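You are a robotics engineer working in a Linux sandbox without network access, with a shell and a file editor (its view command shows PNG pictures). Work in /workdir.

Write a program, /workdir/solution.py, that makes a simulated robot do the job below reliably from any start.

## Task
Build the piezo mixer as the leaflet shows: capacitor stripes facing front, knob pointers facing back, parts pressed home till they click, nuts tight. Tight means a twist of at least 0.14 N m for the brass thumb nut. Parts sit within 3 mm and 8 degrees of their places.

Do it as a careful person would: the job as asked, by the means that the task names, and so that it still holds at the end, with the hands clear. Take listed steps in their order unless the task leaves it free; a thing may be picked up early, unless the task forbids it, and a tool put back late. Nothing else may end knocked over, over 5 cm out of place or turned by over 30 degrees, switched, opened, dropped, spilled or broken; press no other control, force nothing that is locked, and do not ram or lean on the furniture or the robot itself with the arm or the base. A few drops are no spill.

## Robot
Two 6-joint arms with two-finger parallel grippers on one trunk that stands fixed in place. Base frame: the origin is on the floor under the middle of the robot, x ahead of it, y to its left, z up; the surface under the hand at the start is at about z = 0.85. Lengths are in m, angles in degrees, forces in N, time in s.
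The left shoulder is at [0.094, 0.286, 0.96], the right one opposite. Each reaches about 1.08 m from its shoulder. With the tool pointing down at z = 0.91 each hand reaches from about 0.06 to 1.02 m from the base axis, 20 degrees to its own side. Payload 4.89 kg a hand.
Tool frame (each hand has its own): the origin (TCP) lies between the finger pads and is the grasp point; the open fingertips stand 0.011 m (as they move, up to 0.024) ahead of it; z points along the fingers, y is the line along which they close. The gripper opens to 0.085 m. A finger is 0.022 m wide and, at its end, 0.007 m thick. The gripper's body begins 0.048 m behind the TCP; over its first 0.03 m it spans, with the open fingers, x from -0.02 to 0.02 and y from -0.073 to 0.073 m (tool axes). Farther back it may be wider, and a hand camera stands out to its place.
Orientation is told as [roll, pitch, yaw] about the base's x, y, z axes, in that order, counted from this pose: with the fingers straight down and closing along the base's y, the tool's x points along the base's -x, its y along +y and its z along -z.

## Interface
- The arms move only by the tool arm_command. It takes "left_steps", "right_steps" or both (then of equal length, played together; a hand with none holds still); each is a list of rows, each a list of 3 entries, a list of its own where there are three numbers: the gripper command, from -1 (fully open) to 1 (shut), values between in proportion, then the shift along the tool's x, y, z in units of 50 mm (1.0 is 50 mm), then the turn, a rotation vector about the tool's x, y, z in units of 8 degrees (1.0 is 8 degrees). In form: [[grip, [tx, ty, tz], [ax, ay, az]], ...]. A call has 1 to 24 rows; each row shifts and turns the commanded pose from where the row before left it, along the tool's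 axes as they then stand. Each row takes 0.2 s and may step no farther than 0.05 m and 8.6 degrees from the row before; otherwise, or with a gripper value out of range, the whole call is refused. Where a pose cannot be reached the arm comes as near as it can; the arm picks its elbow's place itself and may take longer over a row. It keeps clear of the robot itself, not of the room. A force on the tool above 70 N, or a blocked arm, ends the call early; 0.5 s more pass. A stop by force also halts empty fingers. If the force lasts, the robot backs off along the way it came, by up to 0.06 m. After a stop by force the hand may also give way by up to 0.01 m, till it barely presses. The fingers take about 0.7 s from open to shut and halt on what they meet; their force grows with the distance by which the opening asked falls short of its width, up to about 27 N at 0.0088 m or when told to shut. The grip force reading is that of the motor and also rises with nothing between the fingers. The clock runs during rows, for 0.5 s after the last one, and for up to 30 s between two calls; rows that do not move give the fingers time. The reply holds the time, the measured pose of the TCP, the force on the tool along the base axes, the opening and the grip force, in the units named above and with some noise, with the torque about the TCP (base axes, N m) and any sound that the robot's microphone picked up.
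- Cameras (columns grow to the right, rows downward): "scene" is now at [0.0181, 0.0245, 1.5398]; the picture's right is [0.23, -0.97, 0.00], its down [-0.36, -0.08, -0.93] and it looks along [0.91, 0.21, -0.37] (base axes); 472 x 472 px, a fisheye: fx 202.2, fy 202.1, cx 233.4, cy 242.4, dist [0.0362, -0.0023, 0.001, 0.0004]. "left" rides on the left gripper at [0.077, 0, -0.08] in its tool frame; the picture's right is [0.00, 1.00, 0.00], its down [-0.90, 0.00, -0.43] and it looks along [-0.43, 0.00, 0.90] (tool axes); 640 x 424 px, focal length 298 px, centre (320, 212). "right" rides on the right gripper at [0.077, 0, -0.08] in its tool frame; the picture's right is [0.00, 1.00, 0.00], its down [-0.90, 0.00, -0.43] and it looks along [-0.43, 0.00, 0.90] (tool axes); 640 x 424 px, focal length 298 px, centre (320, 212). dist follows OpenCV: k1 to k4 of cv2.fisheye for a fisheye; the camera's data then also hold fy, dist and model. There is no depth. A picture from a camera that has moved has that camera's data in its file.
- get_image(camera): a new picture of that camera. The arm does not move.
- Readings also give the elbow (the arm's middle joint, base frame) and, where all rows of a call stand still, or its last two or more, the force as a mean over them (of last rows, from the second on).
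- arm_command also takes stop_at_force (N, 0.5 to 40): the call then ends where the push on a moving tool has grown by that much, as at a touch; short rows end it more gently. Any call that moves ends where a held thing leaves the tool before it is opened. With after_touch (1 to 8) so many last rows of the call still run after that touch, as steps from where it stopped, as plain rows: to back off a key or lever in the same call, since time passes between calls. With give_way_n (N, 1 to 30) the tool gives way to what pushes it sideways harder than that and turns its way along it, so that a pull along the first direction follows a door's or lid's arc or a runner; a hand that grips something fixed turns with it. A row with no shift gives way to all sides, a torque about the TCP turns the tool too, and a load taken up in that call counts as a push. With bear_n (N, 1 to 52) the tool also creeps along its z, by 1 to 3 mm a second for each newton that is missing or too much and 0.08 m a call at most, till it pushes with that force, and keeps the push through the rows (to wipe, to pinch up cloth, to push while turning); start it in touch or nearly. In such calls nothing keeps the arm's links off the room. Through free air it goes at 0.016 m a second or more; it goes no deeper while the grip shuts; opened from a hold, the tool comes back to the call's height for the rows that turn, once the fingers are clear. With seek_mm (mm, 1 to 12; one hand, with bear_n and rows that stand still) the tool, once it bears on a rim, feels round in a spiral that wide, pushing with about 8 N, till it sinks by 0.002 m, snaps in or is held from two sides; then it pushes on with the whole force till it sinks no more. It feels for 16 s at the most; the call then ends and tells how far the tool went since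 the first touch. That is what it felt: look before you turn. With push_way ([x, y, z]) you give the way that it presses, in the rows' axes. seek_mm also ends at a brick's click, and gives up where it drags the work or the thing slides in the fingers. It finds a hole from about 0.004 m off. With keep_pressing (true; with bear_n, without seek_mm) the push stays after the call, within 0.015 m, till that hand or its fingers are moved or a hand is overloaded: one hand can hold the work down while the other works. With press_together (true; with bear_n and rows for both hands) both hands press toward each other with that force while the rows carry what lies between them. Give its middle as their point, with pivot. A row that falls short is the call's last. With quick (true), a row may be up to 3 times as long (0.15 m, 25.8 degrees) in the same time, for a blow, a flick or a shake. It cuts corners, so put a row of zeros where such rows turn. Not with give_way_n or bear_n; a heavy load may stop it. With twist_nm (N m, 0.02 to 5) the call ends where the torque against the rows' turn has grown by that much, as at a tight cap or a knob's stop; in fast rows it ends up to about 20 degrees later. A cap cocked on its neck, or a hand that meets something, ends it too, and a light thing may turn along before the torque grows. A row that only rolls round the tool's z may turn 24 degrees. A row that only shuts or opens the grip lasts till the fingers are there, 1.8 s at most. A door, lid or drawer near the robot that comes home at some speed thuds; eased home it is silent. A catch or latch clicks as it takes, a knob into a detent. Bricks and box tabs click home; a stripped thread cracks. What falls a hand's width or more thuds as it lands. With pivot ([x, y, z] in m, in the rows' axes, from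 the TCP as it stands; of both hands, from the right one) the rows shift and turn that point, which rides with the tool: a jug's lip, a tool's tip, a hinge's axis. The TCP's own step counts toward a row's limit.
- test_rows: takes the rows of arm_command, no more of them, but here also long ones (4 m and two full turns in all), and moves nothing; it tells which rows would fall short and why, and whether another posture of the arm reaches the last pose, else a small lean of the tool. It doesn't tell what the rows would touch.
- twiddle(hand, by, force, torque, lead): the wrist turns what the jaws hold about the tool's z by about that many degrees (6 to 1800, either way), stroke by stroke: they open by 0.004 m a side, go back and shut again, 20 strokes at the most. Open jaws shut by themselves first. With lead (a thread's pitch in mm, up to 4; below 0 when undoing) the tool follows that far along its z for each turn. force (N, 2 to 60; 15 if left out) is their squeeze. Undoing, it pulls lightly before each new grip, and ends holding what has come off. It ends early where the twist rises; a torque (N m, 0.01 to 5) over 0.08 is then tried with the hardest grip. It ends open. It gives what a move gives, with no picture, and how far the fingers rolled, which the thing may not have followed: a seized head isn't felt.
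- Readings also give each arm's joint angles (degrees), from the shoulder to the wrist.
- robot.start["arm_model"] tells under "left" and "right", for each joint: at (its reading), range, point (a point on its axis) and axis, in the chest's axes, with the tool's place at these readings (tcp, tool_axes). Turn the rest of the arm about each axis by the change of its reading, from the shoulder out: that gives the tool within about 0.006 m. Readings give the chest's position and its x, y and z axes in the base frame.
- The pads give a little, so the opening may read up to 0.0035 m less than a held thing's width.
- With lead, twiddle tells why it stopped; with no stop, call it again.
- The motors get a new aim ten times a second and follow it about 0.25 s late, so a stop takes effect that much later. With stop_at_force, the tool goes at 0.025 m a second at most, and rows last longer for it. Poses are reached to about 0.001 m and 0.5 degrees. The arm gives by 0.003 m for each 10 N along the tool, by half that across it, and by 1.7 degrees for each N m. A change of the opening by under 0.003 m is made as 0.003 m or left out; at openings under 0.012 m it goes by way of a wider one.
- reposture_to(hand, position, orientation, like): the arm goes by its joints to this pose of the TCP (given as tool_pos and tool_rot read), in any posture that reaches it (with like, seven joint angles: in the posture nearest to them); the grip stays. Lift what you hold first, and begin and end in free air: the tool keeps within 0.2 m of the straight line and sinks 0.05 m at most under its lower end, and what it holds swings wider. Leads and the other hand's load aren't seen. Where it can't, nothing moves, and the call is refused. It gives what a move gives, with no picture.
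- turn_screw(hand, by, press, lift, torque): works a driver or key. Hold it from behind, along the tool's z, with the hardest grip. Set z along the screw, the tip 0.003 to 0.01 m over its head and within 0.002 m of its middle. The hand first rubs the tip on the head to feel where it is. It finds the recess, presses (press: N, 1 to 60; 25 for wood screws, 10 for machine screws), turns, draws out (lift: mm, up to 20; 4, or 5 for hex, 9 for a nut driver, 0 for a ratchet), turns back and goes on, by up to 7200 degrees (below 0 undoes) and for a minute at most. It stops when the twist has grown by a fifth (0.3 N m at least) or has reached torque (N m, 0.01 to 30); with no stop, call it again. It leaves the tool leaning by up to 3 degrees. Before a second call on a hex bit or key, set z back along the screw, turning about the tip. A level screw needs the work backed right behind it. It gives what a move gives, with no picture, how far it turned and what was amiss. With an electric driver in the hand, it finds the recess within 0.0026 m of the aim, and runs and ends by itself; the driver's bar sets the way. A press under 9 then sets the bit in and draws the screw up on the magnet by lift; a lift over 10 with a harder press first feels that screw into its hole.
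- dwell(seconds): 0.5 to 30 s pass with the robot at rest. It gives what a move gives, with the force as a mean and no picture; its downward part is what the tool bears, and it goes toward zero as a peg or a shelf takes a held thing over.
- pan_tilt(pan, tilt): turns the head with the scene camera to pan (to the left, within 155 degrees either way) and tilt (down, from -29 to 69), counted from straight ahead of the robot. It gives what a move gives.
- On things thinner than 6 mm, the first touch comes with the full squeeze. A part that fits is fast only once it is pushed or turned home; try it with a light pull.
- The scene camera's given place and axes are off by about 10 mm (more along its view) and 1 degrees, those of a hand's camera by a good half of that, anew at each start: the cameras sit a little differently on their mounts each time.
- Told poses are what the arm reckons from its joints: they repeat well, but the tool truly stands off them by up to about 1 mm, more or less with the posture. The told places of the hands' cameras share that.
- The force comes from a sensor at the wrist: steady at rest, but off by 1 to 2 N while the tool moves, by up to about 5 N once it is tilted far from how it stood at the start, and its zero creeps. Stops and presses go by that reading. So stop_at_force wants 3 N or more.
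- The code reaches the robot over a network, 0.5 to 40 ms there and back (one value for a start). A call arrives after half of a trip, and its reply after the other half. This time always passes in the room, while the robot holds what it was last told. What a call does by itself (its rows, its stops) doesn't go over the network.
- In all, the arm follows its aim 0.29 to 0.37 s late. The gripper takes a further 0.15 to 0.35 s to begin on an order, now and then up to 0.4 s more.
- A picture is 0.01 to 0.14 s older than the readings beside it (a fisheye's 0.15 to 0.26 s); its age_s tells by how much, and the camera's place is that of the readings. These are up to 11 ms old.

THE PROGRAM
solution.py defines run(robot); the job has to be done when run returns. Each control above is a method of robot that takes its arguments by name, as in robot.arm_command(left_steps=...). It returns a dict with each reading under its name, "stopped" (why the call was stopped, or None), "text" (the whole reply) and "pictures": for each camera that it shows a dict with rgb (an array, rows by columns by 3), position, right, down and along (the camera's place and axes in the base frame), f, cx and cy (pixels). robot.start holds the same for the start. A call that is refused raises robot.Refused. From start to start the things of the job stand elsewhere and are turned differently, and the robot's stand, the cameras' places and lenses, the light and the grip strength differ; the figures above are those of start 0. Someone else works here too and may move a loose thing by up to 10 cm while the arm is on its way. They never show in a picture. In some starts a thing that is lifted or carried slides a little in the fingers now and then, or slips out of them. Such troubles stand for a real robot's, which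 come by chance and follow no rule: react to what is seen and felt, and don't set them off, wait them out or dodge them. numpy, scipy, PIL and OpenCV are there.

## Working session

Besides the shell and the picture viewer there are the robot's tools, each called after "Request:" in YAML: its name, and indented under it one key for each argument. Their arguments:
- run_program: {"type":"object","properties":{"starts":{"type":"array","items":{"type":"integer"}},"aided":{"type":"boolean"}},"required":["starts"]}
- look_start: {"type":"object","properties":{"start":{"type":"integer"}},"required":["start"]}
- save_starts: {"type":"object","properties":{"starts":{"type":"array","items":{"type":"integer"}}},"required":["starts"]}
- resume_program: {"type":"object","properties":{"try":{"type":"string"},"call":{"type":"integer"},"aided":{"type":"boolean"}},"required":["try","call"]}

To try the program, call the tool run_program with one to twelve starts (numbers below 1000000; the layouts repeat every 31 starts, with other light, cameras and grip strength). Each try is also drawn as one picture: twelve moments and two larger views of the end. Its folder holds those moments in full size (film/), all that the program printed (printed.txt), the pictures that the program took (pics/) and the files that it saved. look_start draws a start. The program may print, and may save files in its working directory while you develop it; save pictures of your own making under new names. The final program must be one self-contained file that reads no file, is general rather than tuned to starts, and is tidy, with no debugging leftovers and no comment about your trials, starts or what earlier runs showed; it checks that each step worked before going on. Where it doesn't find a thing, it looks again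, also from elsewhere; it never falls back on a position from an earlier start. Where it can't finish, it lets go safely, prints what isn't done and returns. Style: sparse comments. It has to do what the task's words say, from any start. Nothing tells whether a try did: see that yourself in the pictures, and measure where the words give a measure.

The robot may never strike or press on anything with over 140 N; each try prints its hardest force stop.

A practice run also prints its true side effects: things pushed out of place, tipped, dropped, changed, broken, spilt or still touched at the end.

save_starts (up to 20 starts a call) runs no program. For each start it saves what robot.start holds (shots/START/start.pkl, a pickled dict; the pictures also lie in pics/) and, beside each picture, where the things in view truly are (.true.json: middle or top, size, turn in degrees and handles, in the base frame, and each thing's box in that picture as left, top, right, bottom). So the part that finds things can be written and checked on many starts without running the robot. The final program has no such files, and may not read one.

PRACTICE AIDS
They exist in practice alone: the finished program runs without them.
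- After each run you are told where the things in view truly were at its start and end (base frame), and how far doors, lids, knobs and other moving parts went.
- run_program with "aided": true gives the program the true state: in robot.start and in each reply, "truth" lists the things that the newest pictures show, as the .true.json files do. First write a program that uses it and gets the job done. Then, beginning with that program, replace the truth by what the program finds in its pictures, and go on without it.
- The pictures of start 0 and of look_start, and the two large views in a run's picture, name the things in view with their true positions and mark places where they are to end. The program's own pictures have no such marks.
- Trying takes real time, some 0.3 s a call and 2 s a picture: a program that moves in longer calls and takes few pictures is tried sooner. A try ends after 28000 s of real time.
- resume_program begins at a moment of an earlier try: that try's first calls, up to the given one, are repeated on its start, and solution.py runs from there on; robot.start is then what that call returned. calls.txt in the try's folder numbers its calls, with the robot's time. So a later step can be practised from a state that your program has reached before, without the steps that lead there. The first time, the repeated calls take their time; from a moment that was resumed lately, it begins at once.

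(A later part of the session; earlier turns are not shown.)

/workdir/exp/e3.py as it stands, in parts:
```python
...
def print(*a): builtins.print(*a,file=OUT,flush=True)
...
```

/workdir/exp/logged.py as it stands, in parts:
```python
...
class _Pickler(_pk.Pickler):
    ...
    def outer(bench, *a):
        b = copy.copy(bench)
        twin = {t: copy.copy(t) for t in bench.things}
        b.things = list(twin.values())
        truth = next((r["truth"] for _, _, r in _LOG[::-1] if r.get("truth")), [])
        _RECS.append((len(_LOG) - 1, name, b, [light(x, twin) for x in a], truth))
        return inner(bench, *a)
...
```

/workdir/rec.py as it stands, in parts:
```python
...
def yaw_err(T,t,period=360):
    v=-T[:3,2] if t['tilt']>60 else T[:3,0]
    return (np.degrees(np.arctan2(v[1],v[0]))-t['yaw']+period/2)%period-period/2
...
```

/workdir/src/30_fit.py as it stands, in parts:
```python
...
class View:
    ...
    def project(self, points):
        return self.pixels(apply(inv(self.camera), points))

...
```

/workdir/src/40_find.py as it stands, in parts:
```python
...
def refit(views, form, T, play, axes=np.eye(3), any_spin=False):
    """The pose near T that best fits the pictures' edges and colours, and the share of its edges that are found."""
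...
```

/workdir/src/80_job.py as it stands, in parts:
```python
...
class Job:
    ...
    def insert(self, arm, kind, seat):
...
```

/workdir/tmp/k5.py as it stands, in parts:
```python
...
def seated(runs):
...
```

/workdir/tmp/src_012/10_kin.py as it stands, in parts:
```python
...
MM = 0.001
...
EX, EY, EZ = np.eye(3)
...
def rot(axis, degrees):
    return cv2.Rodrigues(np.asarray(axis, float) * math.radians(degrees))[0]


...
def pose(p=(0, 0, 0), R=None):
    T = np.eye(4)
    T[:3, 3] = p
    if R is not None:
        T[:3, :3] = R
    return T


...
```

```bash
cd /workdir && cat src/60_arm.py src/65_kinds.py src/70_route.py; cat build.py; cat exp/logged.py; cat rec.py; cat tmp/k5.py
```

```text
class Arm:
    def __init__(self, robot, side):
        self.robot, self.side = robot, side
        self.grip, self.mount, self.tint = -1.0, LENS, None
        self.load, self.held, self.width, self.clicked = None, np.eye(4), 0.0, False
        self.read(robot.start)

    def read(self, reply):
        side = self.side
        turn = Rotation.from_euler("xyz", reply[f"{side}_tool_rot"], degrees=True).as_matrix()
        self.tool = pose(reply[f"{side}_tool_pos"], turn @ DOWN)
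        self.joints = np.array(reply[f"{side}_joint angles"])[[0, 1, 3, 4, 5, 6]]
        self.opening = float(np.clip(reply[f"{side}_gripper_width"], 0, 0.085))
        self.squeeze = reply[f"{side}_gripper_force"]
        self.stopped = reply["stopped"] or ""
        self.clicked |= any(sound in str(reply.get("heard")) for sound in ("snap", "click"))
        if self.load:
            self.load.pose = self.tool @ self.held

    def follow(self, tools, rest=0, **options):
        """Moves through tool poses, then stands still for so many rows; false if it was stopped."""
        steps = [inv(a) @ b for a, b in zip([self.tool, *tools], tools)] + [np.eye(4)] * rest
        rows = [[self.grip, (s[:3, 3] / 0.05).tolist(), (rotvec(s[:3, :3]) / 8).tolist()] for s in steps]
        return self.send(rows, **options)

    def send(self, rows, **options):
        for first in range(0, len(rows), 24):
            self.read(self.robot.arm_command(**{f"{self.side}_steps": rows[first:first + 24]}, **options))
            if self.load and self.opening < self.width / 4:
                raise Trouble(f"the {self.load.name} slipped out of the fingers")
            if self.stopped:
                return False
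        return True

    def roll(self, degrees, **options):
        count = math.ceil(abs(degrees) / 23.9)
        return self.send([[self.grip, [0, 0, 0], [0, 0, degrees / count / 8]]] * count, **options)

    def move(self, goal, step=0.03, rest=0, **options):
        return self.follow(line(self.tool, goal, step), rest, **options)

    def settle(self, goal):
        for _ in range(2):
            if gap_between(self.tool, goal)[0] > 0.5 * MM:
                self.move(goal, stop_at_force=6)

    def set_opening(self, opening):
        self.grip = float(np.clip(1 - opening / 0.0425, -1, 1))

    def jaws(self, opening):
        self.set_opening(opening)
        self.follow([], rest=1)

    def grasp(self, thing, carry):
        """Shuts the jaws, which centre the thing and lay it flat between them."""
        self.jaws(0)
        if not (carry.width / 4 if carry.loose else carry.width - 4 * MM) < self.opening < carry.width + 4 * MM:
            raise Trouble(f"the fingers didn't close on the {thing.name} as expected")
        off = inv(self.tool) @ thing.pose @ carry.grasp
        self.held = pose(off[:3, 3] * (1, 0, 1), rot(EY, rotvec(off[:3, :3])[1])) @ inv(carry.grasp)
        self.load, self.width = thing, carry.width
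        thing.pose = self.tool @ self.held

    def release(self, gap=RELEASE_GAP):
        self.load = None
        self.jaws(self.width + 2 * gap)

    def load_points(self):
        return apply(self.held, self.load.form.body) if self.load else None

    def press(self, force, rest=6, **options):
        """Pushes straight down."""
        self.follow([], rest, bear_n=force, push_way=(-self.tool[2, :3]).tolist(), **options)

    def look(self):
        return self.view(self.robot.get_image(camera=self.side)["pictures"][self.side])

    def view(self, picture):
        view = View(picture, self.tool, self.mount, self.tint)
        view.hands, self.tint = [(finger_shape(round(self.opening / MM)), self.tool)], view.tint
        return view

    def calibrate(self):
        """Finds how the camera sits on its mount from the open fingers in the first picture."""
        tips = Shape(fingertip_solids(self.opening), 1, 20)
        view = View(self.robot.start["pictures"][self.side], self.tool, LENS, np.ones(3))
        view.mount = rough_mount(view, tips)
        seen, _ = fit_edges([view], tips, self.tool, spread(10, 0.7), (2, 1.2, 0.8))
        self.mount = inv(seen) @ view.camera


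@functools.cache
def finger_shape(opening_mm):
    return Shape(finger_solids(opening_mm * MM), 50, 50)


def on_chassis(place, height, yaw=0):
    return pose(np.r_[place, height] * MM, rot(EZ, yaw))


class Kind:
    """A kind of part: how it is held, how its seat takes it and which turns of it are alike.

    Above its seat it first touches at the height rim; the fingertips stay above floor in its own frame (mm).
    Parts that never lie upright have grasps to give them to the other hand with.
    """

    def __init__(self, name, form, pinches, floor, rim, turns=(0,), lean=25, force=27, give=None):
        self.name, self.form, self.grasps, self.give = name, form, Grasps(pinches), give
        self.floor, self.rim, self.lean, self.force = (EZ, floor * MM), rim * MM, lean, force
        self.turns = [pose(R=rot(EZ, turn)) for turn in turns]

    def steep(self, grasps):
        """Costs of grasps for putting the part in."""
        lean = np.degrees(np.arccos(np.clip(-grasps[:, 2, 2], -1, 1)))
        return np.where(lean < self.lean + 1, lean / 25, np.inf)


def leaflet_steps():
    """The parts and their seats on the chassis, in the leaflet's order."""
    upright, on_side, on_head = np.eye(3), rot(EX, 90), rot(EX, 180)
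    rolled = [upright, *(on_side @ rot(EZ, angle) for angle in range(0, 360, 60)), on_head]
    battery = Kind("battery", Form(battery_solids(), "teal", 4.5, [upright, on_side]),
                   flat_pinches(EY, 26, 10, 8), 7, 6)
    beside_stripe = ((range(70, 111, 10), 0), ((0, 180), 1), (range(250, 291, 10), 2))
    capacitor = Kind("capacitor", Form(capacitor_solids(), "purple", 3.5, rolled, spin=1),
                     [p for angles, cost in beside_stripe for height, deep, more in ((13, 8, 0), (19, 5, 1.5))
                      for p in round_pinches(21.3, height, deep, cost + more, angles)], 3, 7,
                     give=Grasps(round_pinches(21.3, -1, 8, angles=range(0, 360, 5)), [0]))
    module = Kind("module", Form(module_solids(), "orange", 4.5, [upright, on_side, on_head]),
                  [p for axis in (EX, EY) for p in flat_pinches(axis, 27.8, 8, 8) + flat_pinches(axis, 27.8, 11, 3, 1)],
                  2.5, 6.6, range(0, 360, 90))
    panel = Kind("panel", Form(panel_solids(), "grey", 8, stand=12), flat_pinches(EX, 53, 12, 8, y=6), 5, 13.7, lean=35, force=8)
    nut = Kind("nut", Form(nut_solids(), "brass", 3, [upright, on_side], yaw=0), round_pinches(20, 5, 3), 2, 9.8,
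               range(0, 360, 30), lean=0, force=8)
    steps = [(battery, on_chassis(BATTERY_BAY, BOARD + 0.7))]
    steps += [(capacitor, on_chassis(place, SOCKET_TOP + 0.4)) for place in CAP_SOCKETS]
    steps += [(module, on_chassis(MODULE_SOCKET, SOCKET_TOP + 0.4))]
    for colour, x in CHANNEL_X.items():
        sides = flat_pinches(EY, 39, 15.7, 8) + flat_pinches(EY, 39, 15.7, 2.5, 1)
        card = Kind(f"{colour} card", Form(card_solids(colour), colour, 4, [rot(EY, 90), on_head]),
                    flat_pinches(EX, 11.6, 19.7, 7) + sides, 4.7, 6.5, (0, 180), give=Grasps(sides, range(-15, 16, 5)))
        steps += [(card, on_chassis((x, 0), SLOT_TOP + 0.7))]
    steps += [(panel, on_chassis((0, 0), POST_TOP - 0.4))] + [(nut, on_chassis(place, POST_TOP + 1.7)) for place in POSTS]
    for colour, place in SHAFTS.items():
        knob = Kind(f"{colour} knob", Form(knob_solids(colour), colour, 3, rolled, spin=1),
                    round_pinches(27.4 if colour == "black" else 19.4, 8, 5), 3, 10.2)
        steps += [(knob, on_chassis(place, POST_TOP + 3.5))]
    return steps


def cheapest(carries):
    return min(filter(None, carries), key=lambda carry: carry.cost, default=None)


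def price(route):
    """How awkward one carry or a hand-over is; the slant that each hand-over has doesn't count."""
    return sum(carry.cost for carry in route) - 5 * (len(route) - 1) if route else np.inf


class Planner:
    """Finds the way of one part to its seat: in one hand, from hand to hand, or first to a stop-over."""

    def __init__(self, arms, bench, kind, thing, seats):
        self.arms, self.kind, self.seats, self.start = arms, kind, seats, thing.pose
        self.relief = bench.relief(thing)
        self.spots = bench.free_spots(self.relief)

    def carry(self, grasps, start, ends, floors=(), extra=None):
        return cheapest(plan_carry(arm, grasps, start, ends, floors, self.relief, extra) for arm in self.arms)

    def finish(self, start):
        """The one or two carries that bring the part from a pose into its seat, or None."""
        kind = self.kind
        direct = self.carry(kind.grasps, start, self.seats, [kind.floor], kind.steep)
        routes = [direct and [direct]]
        if kind.give and price(routes[0]) > 4:
            routes += [self.hand_over(start, *pair) for pair in (self.arms, self.arms[::-1])]
        return min(routes, key=price)

    def hand_over(self, start, giver, taker):
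        side = SIDE[taker.side]
        give = plan_carry(giver, self.kind.give, start, [start], [], self.relief)
        for spot in self.spots if give else ():
            offer = pose(spot + 0.085 * EZ, rot(EX, 45 * side) @ rot(EZ, 90 * side) @ DOWN)
            q, cost = posture(giver.side, offer[None])
            if np.isfinite(cost[0]) and self.relief.arm_clear(giver.side, q)[0]:
                give.end = offer @ inv(give.grasp)
                if take := self.take_over(taker, give.end, give.grasp, give.width):
                    return [give, take]
        return None

    def take_over(self, taker, start, other_grasp, other_width):
        """The carry that takes the part at a pose out of the other hand and into its seat."""
        kind, fingers = self.kind, finger_shape(round(other_width / MM))
        width = round(kind.grasps.width.min() / MM)
        tips = hand_points(width + 14, width)[0][::3]

        def clear_of_giver(grasps):
            cost = kind.steep(grasps)
            usable = np.flatnonzero(np.isfinite(cost))
            into = inv(other_grasp) @ grasps[usable]
            gap = fingers.depth(tips @ into[:, :3, :3].transpose(0, 2, 1) + into[:, None, :3, 3]).min(1)
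            cost[usable] += np.where(gap > 2 * MM, np.maximum(5 - gap / MM, 0) / 3, np.inf)
            return cost

        grasps = kind.grasps.where(kind.grasps.width < (width + 2) * MM)
        return plan_carry(taker, grasps, start, self.seats, [kind.floor], self.relief, clear_of_giver)

    def stop_over(self, limit):
        """A carry to a bare spot from where the part goes on at a price under limit, or at least lies nearer to upright."""
        form, start, fallback = self.kind.form, self.start, None
        rests = [rest for rest in form.rests if not (self.kind.give and rest[2, 2] > 0.9)]
        for spot in self.spots[:2]:
            for rest in rests:
                ends = list(form.lying(spot, [rest], 30))
                while ends and (carry := self.carry(self.kind.grasps, start, ends, [level_floor(ends[0])])):
                    if max(price(self.finish(carry.end)), carry.cost) < limit:
                        return carry
                    if rest[2, 2] > start[2, 2] + 0.5 and limit == np.inf:
                        fallback = fallback or carry
                    ends = [end for end in ends if gap_between(end, carry.end)[1] > 40]
        return fallback

    def fetch(self):
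        """A carry that brings the part to a bare spot in whatever pinch reaches it."""
        form, start = self.kind.form, self.start
        middle = pose(apply(start, form.middle))
        grasps = Grasps(loose_pinches(apply(start, form.shape.points) - middle[:3, 3]), range(25, 160, 5))
        lift = (middle[2, 3] - TABLE - form.gap(start, None)[0]) * EZ
        ends = [pose(spot + lift, rot(EZ, yaw)) for spot in self.spots[:2] for yaw in range(0, 360, 45)]
        carry = self.carry(grasps, middle, ends, [level_floor(ends[0])])
        if carry:
            carry.grasp, carry.end = inv(start) @ middle @ carry.grasp, carry.end @ inv(middle) @ start
            carry.loose = True
        return carry
import sys,glob,pickle,numpy as np
# build.py final | debug [start=steps ...]   (steps as np.r_ takes them; other starts do all)
mode=sys.argv[1]
src=''.join(open(f).read() for f in sorted(glob.glob('/workdir/src/*.py')))
if mode=='final':
    src=''.join(l for l in src.splitlines(True) if not l.lstrip().startswith('dbg('))
else:
    plans=[]
    for a in sys.argv[2:]:
        starts,steps=a.split('=')
        for s in starts.split(','):
            st=pickle.load(open(f'/workdir/shots/{int(s)%31}/start.pkl','rb'))
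            plans.append(([float(x) for x in (*st['left_tool_pos'],*st['right_tool_pos'])],eval(f'np.r_[{steps}]').tolist()))
    src+=open('/workdir/exp/logged.py').read()+f'\nPLANS = {plans}\n\nrun = logged(run)\n'
compile(src,'s','exec');open('/workdir/solution.py','w').write(src);print(len(src.splitlines()),'lines')


import pickle as _pk, time as _tm, traceback as _tb
_OUT = open("out.txt", "w")
_LOG, _STATES, _TRACKS = [], [], []


def dbg(*a):
    with np.printoptions(precision=1, suppress=True, linewidth=200):
        print(*(np.array(x) if isinstance(x, tuple) else x for x in a), file=_OUT, flush=True)


class Logged:
    def __init__(self, robot):
        self._r, self.start, self.Refused, self._n, self._p = robot, robot.start, robot.Refused, 0, 0
        self._limit = 1e9
        _LOG.append(("start", {}, robot.start))

    def __getattr__(self, name):
        def call(**k):
            t0 = _tm.time()
            r = getattr(self._r, name)(**k)
            r["real"] = _tm.time() - t0
            self._n += 1
            _LOG.append((name, k, r))
            opts = {a: (len(b) if a.endswith("steps") else b) for a, b in k.items() if a != "push_way"}
            if name == "get_image":
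                dbg(f"#{self._n} pic", k["camera"], f"r{r['real']:.1f}")
                return r
            if r["time"] > self._limit:
                raise RuntimeError("out of time")
            s = k.get("hand") or ("left" if "left_steps" in k else "right")
            extra = [l for l in r["text"].split("\n") if not l.startswith(("time", "left_", "right_", "chest", "head", "hardest", "stops so", "left joints", "right joints"))]
            if s + "_tool_pos" in r:
                dbg(f"#{self._n} t{r['time']} r{r['real']:.1f} {name if name != 'arm_command' else ''} {opts} p{r[s+'_tool_pos']} F{r[s+'_force']} w{r[s+'_gripper_width']*1000:.1f} g{r[s+'_gripper_force']}", *extra)
            return r
        return call


def logged(job):
    def run(robot):
        t = _tm.time(), _tm.process_time()
        try:
            job(Logged(robot))
        except Exception:
            dbg(_tb.format_exc()); print(_tb.format_exc()[-200:])
        _pk.dump(_LOG, open("log.pkl", "wb"))
        _pk.dump(_TRACKS, open("tracks.pkl", "wb"))
        with open("recs.pkl", "wb") as f:
            _Pickler(f).dump(_RECS)
        print("real", round(_tm.time() - t[0]), "cpu", round(_tm.process_time() - t[1]), "from", _tm.strftime("%X", _tm.gmtime(t[0])))
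    return run


def DIFF(A, B, axes=np.eye(3)):
    return np.r_[axes.T @ (B[:3, 3] - A[:3, 3]) / MM, axes.T @ rotvec(B[:3, :3] @ A[:3, :3].T)]


def ERR(thing, T=None):
    T = thing.pose if T is None else T
    truth = next((r["truth"] for _, _, r in _LOG[::-1] if r.get("truth")), [])
    shape = thing.form.shape
    middle = apply(T, (0, 0, 0.037) if thing.name == "chassis" else shape.middle)
    c = [t for t in truth if all(w in t["name"] for w in thing.name.split())]
    if not c:
        return "E-"
    t = min(c, key=lambda t: np.linalg.norm(t["centre"] - middle))
    _TRACKS.append((len(_LOG) - 1, thing.name, T, t))
    tilt = np.degrees(np.arccos(np.clip(T[2, 2], -1, 1)))
    v = -T[:3, 2] if t["tilt"] > 60 else T[:3, 0]
    period = 90 if thing.name == "module" else 180 if "card" in thing.name or t["tilt"] > 60 else 360
    yaw = (np.degrees(np.arctan2(v[1], v[0])) - t["yaw"] + period / 2) % period - period / 2
    return f"E{((middle - t['centre']) / MM).round(1)} tilt {tilt:.0f}/{t['tilt']} yaw {0 if thing.name == 'nut' else yaw:.1f}"


class _Pickler(_pk.Pickler):
    def persistent_id(self, o):
        if isinstance(o, type) and globals().get(o.__name__) is o:
            return o.__name__
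        if isinstance(o, Logged):
            return "robot"


def CHECKPOINT(job, done):
    things = [(t.name, t.pose, t.level) for t in job.bench.things]
    if done == 0:
        with open("job.pkl", "wb") as f:
            _Pickler(f).dump(job)
    _STATES.append((len(_LOG) - 1, things))
    _pk.dump(_STATES, open("states.pkl", "wb"))
    return f"cpu {_tm.process_time():.0f}"


_RECS = []


def _record(cls, name):
    inner = getattr(cls, name)

    def light(a, twin):
        if isinstance(a, View):
            return ("view", a.n, a.side, a.mount, a.tint, list(a.hands), a.tool)
        return [light(x, twin) for x in a] if isinstance(a, list) else twin.get(a, a) if isinstance(a, Thing) else a

    def outer(bench, *a):
        b = copy.copy(bench)
        twin = {t: copy.copy(t) for t in bench.things}
        b.things = list(twin.values())
        truth = next((r["truth"] for _, _, r in _LOG[::-1] if r.get("truth")), [])
        _RECS.append((len(_LOG) - 1, name, b, [light(x, twin) for x in a], truth))
        return inner(bench, *a)
    setattr(cls, name, outer)


for _name in ("track", "track_held", "find"):
    _record(Bench, _name)
_view, _job_fit, _job_init = Arm.view, Job.fit, Job.__init__


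def _numbered(arm, picture):
    view = _view(arm, picture)
    view.n, view.side = (0 if picture is arm.robot.start["pictures"].get(arm.side) else len(_LOG) - 1), arm.side
    return view


def _some_steps(job, robot):
    _job_init(job, robot)
    key = np.r_[robot.start["left_tool_pos"], robot.start["right_tool_pos"]]
    steps = next((steps for at, steps in PLANS if np.abs(key - at).max() < 0.002), range(18))
    job.steps = [job.steps[i] for i in steps]
    robot._limit = 200 + 100 * len(job.steps)


Arm.view, Job.__init__ = _numbered, _some_steps
"replay of recorded Bench calls"
from dev import *
from pv import show
import dev
class _U(pickle.Unpickler):
    def persistent_load(s,n): return globals()[n] if n!='robot' else None
_K={k.name:k for k,_ in leaflet_steps()}
def records(run,fresh=True):
    d=glob.glob(f'/workdir/runs/{run}')[0]
    R=_U(open(d+'/recs.pkl','rb')).load();C=calls(run)
    out=[]
    for n,name,b,args,truth in R:
        def full(a):
            if isinstance(a,tuple) and a and a[0]=='view':
                p=C[a[1]][2]['pictures'][a[2]];v=View(p,a[6],a[3],a[4]) if len(a)>6 else View(p,pose(p['position'],np.stack([p['right'],p['down'],p['along']],1))@inv(LENS),LENS@a[3],a[4]);v.hands=a[5];v.n=a[1];v.side=a[2];return v
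            return [full(x) for x in a] if isinstance(a,list) else a
        if fresh:
            for t in b.things:
                if t.name in _K: t.form=_K[t.name].form
        out.append((n,name,b,(lambda args=args,full=full:[full(a) for a in args]),truth,args[0].name if isinstance(args[0],Thing) else None))
    return out
def truth_of(truth,thing,T=None):
    T=thing.pose if T is None else T
    c=[t for t in truth if all(w in t['name'] for w in thing.name.split())]
    return min(c,key=lambda t:np.linalg.norm(t['centre']-apply(T,thing.form.middle))) if c else None
def yaw_err(T,t,period=360):
    v=-T[:3,2] if t['tilt']>60 else T[:3,0]
    return (np.degrees(np.arctan2(v[1],v[0]))-t['yaw']+period/2)%period-period/2
def crop(view,shape,T,size=300,dots=True,margin=8,gain=1):
    px=view.project(apply(T,shape.outer));c=(px.min(0)+px.max(0))/2;h=np.ptp(px,axis=0).max()/2+margin;s=size/2/h
    M=np.array([[s,0,size/2-.5-s*c[0]],[0,s,size/2-.5-s*c[1]]])
    im=cv2.warpAffine(np.clip(view.rgb[:,:,::-1]*gain,0,255).astype('u1'),M,(size,size),flags=cv2.INTER_CUBIC)
    if dots:
        idx=view.edge_samples(shape,T)
        for u,v in view.project(apply(T,shape.edges[idx,:3]))@M[:,:2].T+M[:,2]: cv2.circle(im,(int(round(u)),int(round(v))),1,(255,0,255),-1)
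    cv2.putText(im,str(view.n),(3,14),0,.5,(255,255,255))
    return im
if __name__=='__main__':
    ims=[]
    for run in sys.argv[2:]:
      for n,name,b,args,truth,tn in records(run):
        if tn and sys.argv[1] in tn:
            a=args();t=a[0];v=a[1] if name=='track_held' else a[1][0]
            try: getattr(b,name)(*a)
            except Trouble as e: print(n,e)
            if t.pose is not None: ims.append(crop(v,t.form.shape,t.pose))
    show(ims[:20],5)
from rec import *
K={k.name:(k,s) for k,s in leaflet_steps()}
def seated(runs):
  for run in runs:
    out=open(f'runs/{run}/out.txt').read().split('\n');pic=None;want={}
    for l in out:
        if ' pic ' in l: pic=int(l[1:].split()[0])
        if l.startswith('  seated') and 'knob' in l: want[pic]=' '.join(l.split()[1:3])
    for n,name,b,args,truth,tn in records(run):
        if n in want and tn=='chassis':
            a=args();m=a[0];v=a[1][0];b.track(*a);k,seat=K[want[n]];t=next(t for t in b.things if t.name==k.name);b.show([v],t)
            T=m.pose@seat;yield run,n,v,k.form,T,truth_of(truth,t,T)
if __name__=='__main__':
    ims=[]
    for run,n,v,form,T,t in seated(['013_start0','013_start1','013_start4','013_start3']):
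        if len(ims)<24: ims.append(crop(v,form.shape,T,200,dots=False))
    show(ims,6)
```

```bash
cd /workdir && export OMP_NUM_THREADS=1 PYTHONPATH=/workdir:$PYTHONPATH && cat dev.py pv.py ed.py sh.sh && time python tmp/k5.py; ls runs | tail -30
```

```text
import glob,sys,pickle,time
for _f in sorted(glob.glob('/workdir/src/*.py')): exec(compile(open(_f).read(),_f,'exec'))
from ld import load,bgr,calls,pics
from mont import mont
np.set_printoptions(precision=2,suppress=True,linewidth=160)
def draw(view,items,scale=3,crop=True,margin=15,gain=None):
    im=view.rgb[:,:,::-1]
    im=np.clip(im*(gain or 1),0,255).astype('u1')
    im=cv2.resize(im,None,fx=scale,fy=scale,interpolation=cv2.INTER_CUBIC);A=[]
    for shape,T in items:
        idx=view.edge_samples(shape,T);px=view.project(apply(T,shape.edges[idx,:3]));A.append(px)
        for u,v in (px+.5)*scale-.5: cv2.circle(im,(int(round(u)),int(round(v))),0 if scale<3 else 1,(255,0,255),-1)
    A=np.concatenate(A)
    if crop and len(A):
        a=np.maximum((A.min(0)-margin)*scale,0).astype(int);b=((A.max(0)+margin)*scale).astype(int);im=im[a[1]:b[1],a[0]:b[0]]
    return im
def fitdims(views,Ts,solids,which,reach=1.5,step=1.0):
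    """per solid: refit bounding extents; prints new (cx,cy,w,d,low,high)"""
    for it,r in enumerate((reach*2,reach,reach,reach*.6)):
        sh=Shape(solids,step,20);N={i:[np.eye(6)*1e7,np.zeros(6),0] for i in which}
        for v,T in zip(views,Ts):
            idx=v.edge_samples(sh,T)
            if len(idx)<5: continue
            off,w,J=v.match(sh,T,idx,r);w=w/(1+(off/(.6*r))**2)**2
            for i in which:
                m=sh.edge_of[idx]==i;s=solids[i]
                Jl=J[m,:3]@(inv(v.camera)@T@s.at)[:3,:3];P=apply(inv(s.at),sh.edges[idx[m],:3])
                lo=np.r_[s.outline.min(0),s.low];hi=np.r_[s.outline.max(0),s.high];t=(P-lo)/(hi-lo)
                if s.flat: t[:,2]=1
                K=np.c_[Jl*(1-t),Jl*t];N[i][0]+=K.T*w[m]@K;N[i][1]+=K.T@(w[m]*off[m]);N[i][2]+=w[m].sum()
        for i in which:
            s=solids[i];d=np.linalg.solve(N[i][0],N[i][1]);lo=np.r_[s.outline.min(0),s.low];hi=np.r_[s.outline.max(0),s.high]
            l2,h2=lo+d[:3],hi+d[3:]
            if s.flat: l2[2]=h2[2]-.05*MM
            s.outline=l2[:2]+(s.outline-lo[:2])/(hi-lo)[:2]*(h2-l2)[:2];s.low,s.high=l2[2],h2[2]
    for i in which:
        s=solids[i];lo,hi=s.outline.min(0)/MM,s.outline.max(0)/MM
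        print(i,s.paint,'c',((lo+hi)/2).round(1),'s',(hi-lo).round(1),'z',round(s.low/MM,1),round(s.high/MM,1),'n',int(N[i][2]))
def dbg(*a):
    if VERBOSE: print(*a)
VERBOSE=False
ERR=DIFF=lambda *a:""
class Stub:
    def __init__(s,start): s.start=start
def views_of(run,skip_start=True):
    """[(call number, side, View, readings, truth)] with calibrated mounts"""
    C=calls(run);arms={h:Arm(Stub(C[0][2]),h) for h in SIDE}
    for a in arms.values(): a.calibrate()
    out=[]
    for n,s,p,last,t in pics(run):
        if n==0 and skip_start: continue
        arms[s].read(last);v=arms[s].view(p);v.known=list(v.hands);out.append((n,s,v,last,t))
    return out
def true_pose(t,shape):
    n=t['name'];R=rot(EZ,t['yaw'])
    if 'card' in n:
        if abs(t['tilt']-90)>1: return None
        R=R@np.array([EZ,EY,-EX]).T
    elif t['tilt']>1: return None
    return pose(np.array(t['centre'])-R@shape.middle,R)
def solids_for(n):
    w=n.split()
    return (chassis_solids() if 'chassis' in n else panel_solids() if 'panel' in n else battery_solids() if 'battery' in n else capacitor_solids() if 'capac' in n else module_solids() if 'module' in n else card_solids(w[0]) if 'card' in n else nut_solids() if 'nut' in n else knob_solids('black' if 'black' in n else w[0]) if 'knob' in n else None)
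def all_truth(run):
    T={}
    for name,k,r in calls(run):
        for t in r.get('truth') or []: T.setdefault((t['name'],*np.round(np.array(t['centre'][:2])/.008)),t)
    return list(T.values())
"pv.py run n[:x0,y0,x1,y1] ... : montage of a run's pictures by call number"
from dev import *
def show(ims,cols=3,name='a'):
    h=max(i.shape[0] for i in ims);w=max(i.shape[1] for i in ims);ims=[np.pad(i,((0,h-i.shape[0]),(0,w-i.shape[1]),(0,0))) for i in ims]
    cols=min(cols,len(ims));ims+=[ims[0]*0]*(-len(ims)%cols)
    cv2.imwrite(f'/workdir/tmp/{name}.png',np.vstack([np.hstack(ims[i:i+cols]) for i in range(0,len(ims),cols)]))
if __name__=='__main__':
    P={n:p for n,s,p,_,_ in pics(sys.argv[1])};ims=[]
    for a in sys.argv[2:]:
        n,*c=a.split(':');im=bgr(P[int(n)])
        if c: x0,y0,x1,y1=(200,100,440,300) if c[0]=='c' else map(int,c[0].split(','));im=im[y0:y1,x0:x1]
        im=cv2.resize(im,None,fx=420/im.shape[1],fy=420/im.shape[1],interpolation=cv2.INTER_CUBIC if c else cv2.INTER_AREA);cv2.putText(im,n,(3,14),0,.5,(255,255,255));ims.append(im)
    show(ims)
def sub(f,a,b):
    import glob
    f=glob.glob(f'/workdir/src/{f}*')[0] if f.isdigit() else f
    s=open(f).read();assert s.count(a)==1,(f,s.count(a),a);open(f,'w').write(s.replace(a,b))
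def between(f,a,b,new):
    "replaces from the start of a up to (not including) b"
    import glob
    f=glob.glob(f'/workdir/src/{f}*')[0] if f.isdigit() else f
    s=open(f).read();assert s.count(a)==1,(f,s.count(a),a);i=s.index(a);j=s.index(b,i+1) if b else len(s);open(f,'w').write(s[:i]+new+s[j:])
#!/bin/bash
# sh.sh run [from-regex] [lines] : compact log, without plain moves and pictures
f=$(ls -d runs/$1*|head -1)/out.txt
sed -n "/${2:-=====}/,\$p" $f | grep -vE "^#[0-9]+ pic" | grep -E "^[^#]|stopped|heard|went|twiddle${ALL:+|.}" | sed -E "s/'left_steps'/L/; s/'right_steps'/R/; s/'stop_at_force'/sf/; s/stopped in row ([0-9]+) \((left|right) hand\): the force on the tool changed by as much as was asked/STOP@\1/; s/; the commanded pose.*//; s/np.float64//g; s/the (left|right) tool went since the first touch/went/; s/stopped in row [0-9]+ \([a-z]+ hand\)://; s/it sank and bears again, or is held from two sides/SANK/; s/ r[0-9.]+ //; s/array//g; s/-0\. /0 /g; s/\. / /g; s/\.\]/]/g; s/ +/ /g; s/\[ /[/g; s/capacitor/cap/" | cut -c1-${W:-200} | head -${3:-60}
007_start3
007_start7
007_start9
008_start0
008_start1
008_start10
008_start11
008_start2
008_start3
008_start4
008_start5
008_start6
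008_start7
008_start8
008_start9
009_start1
010_start0
010_start1
010_start8
011_start4
011_start5
011_start6
012_start4
012_start5
012_start6
012_start8
013_start0
013_start1
013_start3
013_start4
real	0m14.297s
user	0m13.533s
sys	0m0.736s
```

View /workdir/tmp/a.png

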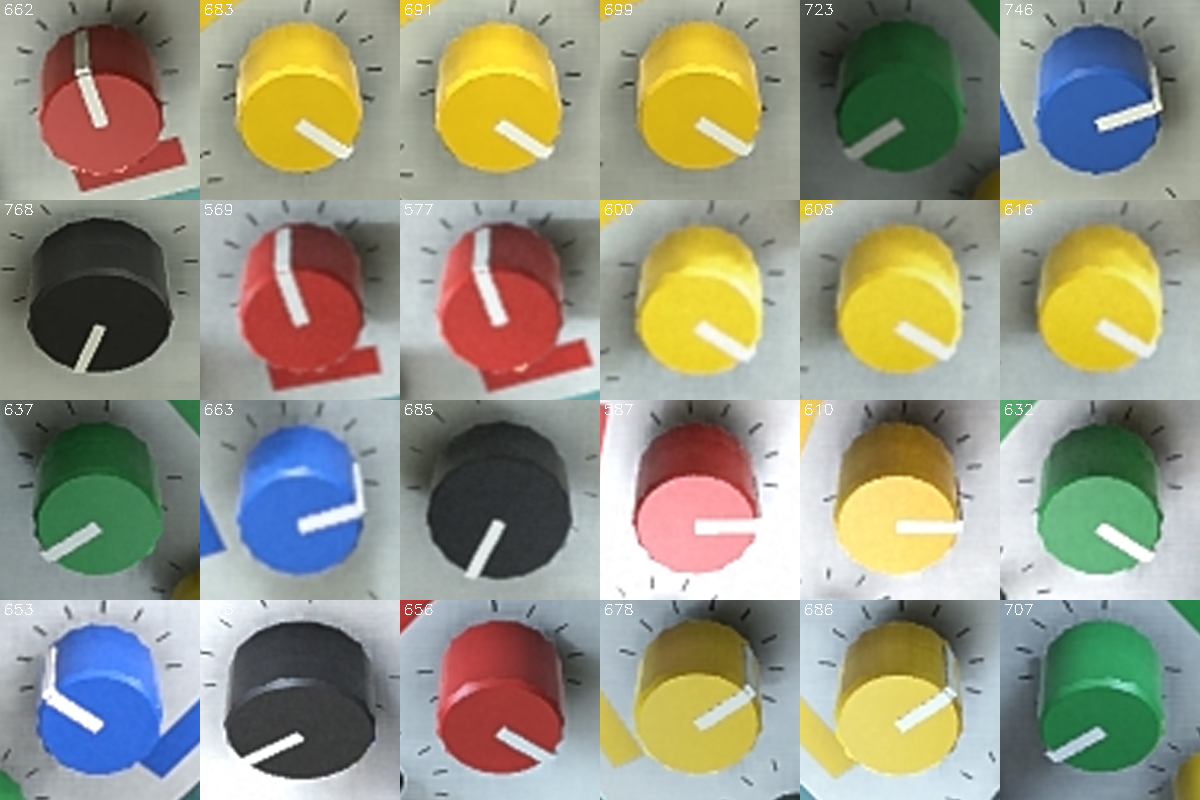

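```bash
cd /workdir && export OMP_NUM_THREADS=1 PYTHONPATH=/workdir:$PYTHONPATH && cat > tmp/k6.py <<'EOF'
import sys;sys.path.insert(0,'/workdir/tmp')
from k5 import *
def pointed(views, form, T):
    radius, _, top = form.shape.outer.max(0)
    across = np.arange(-4, 4.1, 0.25)
    strip = np.array([(x * MM, y * radius, top, 1) for x in across for y in np.linspace(0.15, 0.85, 12)])
    turns = T @ np.array([pose(R=rot(EZ, angle)) for angle in range(360)])
    points = strip @ turns[:, :3].transpose(0, 2, 1)
    white = sum(cv2.remap(v.rgb.min(2), np.float32(v.project(points)), None, cv2.INTER_LINEAR) for v in views).reshape(360, len(across), -1).mean(2)
    rise = white[:, 3:] - white[:, :-3]
    score = np.minimum(rise[:, :-10], -rise[:, 10:]) 
    s2 = (rise[:, :-10] - rise[:, 10:])/2
    i,j=np.unravel_index(s2.argmax(),s2.shape)
    k=score.max(1).argmax()
    return turns[i],turns[k],s2.max(),(j-9.5)/4, np.sort(s2.max(1))[180]
data=list(seated(['013_start0','013_start1','013_start4','013_start3']))
for run,n,v,form,T,t in data:
    A,B,s,o,med=pointed([v],form,T)
    T2,f=refit([v],form,T,np.array([1,1,2,0,0,.5,5]),any_spin=True)
    A2,B2,s2,o2,_=pointed([v],form,T2)
    print(run[-1],n,t['name'][:12],'%.1f %.1f s%.0f/%.0f o%.1f'%(yaw_err(A,t),yaw_err(B,t),s,med,o),'| %.1f %.1f s%.0f o%.1f'%(yaw_err(A2,t),yaw_err(B2,t),s2,o2),'| old %.1f'%yaw_err(T2,t),'true off %.1f'%-yaw_err(T,t))
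EOF
python tmp/k6.py
```

```text
0 662 red level kn 1.1 1.1 s119/2 o0.4 | -1.0 -1.0 s118 o-0.1 | old 0.0 true off -0.1
0 683 yellow level -1.0 -1.0 s104/2 o-0.4 | 0.2 0.2 s107 o0.1 | old -11.8 true off 13.0
0 691 yellow level 1.0 1.0 s108/2 o-0.1 | -0.3 0.7 s109 o0.1 | old -18.3 true off 18.0
0 699 yellow level -1.0 -1.0 s101/2 o-0.4 | 0.2 -1.8 s105 o0.1 | old -24.8 true off 25.0
0 723 green level  -0.2 -0.2 s66/1 o0.6 | -0.2 -1.2 s67 o-0.1 | old -0.2 true off -0.8
0 746 blue level k -0.1 -0.1 s139/1 o-0.1 | 0.5 0.5 s140 o0.1 | old 0.5 true off 0.1
0 768 large black  -1.0 -1.0 s138/0 o0.1 | 0.2 0.2 s140 o-0.1 | old 3.2 true off -7.0
1 569 red level kn -0.8 -0.8 s116/2 o0.4 | -0.7 -0.7 s116 o-0.1 | old 0.3 true off 5.8
1 577 red level kn 1.1 1.1 s123/3 o0.4 | -0.4 -0.4 s123 o-0.1 | old 0.6 true off -0.1
1 600 yellow level 0.3 -0.7 s86/1 o0.1 | 0.4 2.4 s88 o0.1 | old -151.6 true off 15.7
1 608 yellow level -0.8 0.2 s85/1 o0.1 | -0.8 -0.8 s86 o0.1 | old -150.8 true off 22.8
1 616 yellow level 0.3 0.3 s88/1 o0.1 | 0.2 0.2 s89 o0.1 | old -147.8 true off 27.7
1 637 green level  -0.0 -0.0 s104/1 o0.4 | -0.4 -0.4 s104 o-0.1 | old 0.6 true off -3.0
1 663 blue level k -0.7 -0.7 s112/2 o0.1 | 0.8 0.8 s112 o0.1 | old 0.8 true off -1.3
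1 685 large black  -0.9 -0.9 s131/1 o-0.1 | -1.4 -1.4 s131 o-0.1 | old -1.4 true off 4.9
4 587 red level kn 1.7 1.7 s63/1 o0.1 | 0.8 1.8 s63 o0.4 | old -10.2 true off 11.3
4 610 yellow level 0.8 -0.2 s73/1 o-0.1 | 0.3 -0.7 s73 o0.1 | old -18.7 true off 20.2
4 632 green level  0.8 0.8 s120/2 o0.1 | -0.9 0.1 s119 o0.1 | old -0.9 true off 2.2
4 653 blue level k -0.3 -0.3 s160/1 o-0.1 | -1.2 -1.2 s160 o-0.1 | old -1.2 true off 2.3
4 673 large black  -1.3 -1.3 s138/1 o-0.4 | -1.8 -1.8 s138 o-0.4 | old 1.2 true off -2.7
3 656 red level kn -0.3 -0.3 s124/2 o-0.4 | -0.7 -0.7 s126 o0.1 | old -1.7 true off 4.3
3 678 yellow level 0.9 0.9 s83/1 o-0.4 | 0.7 2.7 s83 o0.1 | old 0.7 true off 8.1
3 686 yellow level 0.8 -0.2 s83/1 o-0.1 | -0.5 -0.5 s84 o0.1 | old -0.5 true off 0.2
3 707 green level  0.7 -1.3 s104/2 o0.4 | 0.7 0.7 s108 o-0.1 | old 0.7 true off -2.7
3 736 blue level k -0.4 -1.4 s147/1 o0.1 | 0.6 -0.4 s142 o0.1 | old -0.4 true off 1.4
3 759 large black  -0.4 -0.4 s126/1 o-0.4 | -0.7 -0.7 s133 o0.1 | old 0.3 true off -3.6
```

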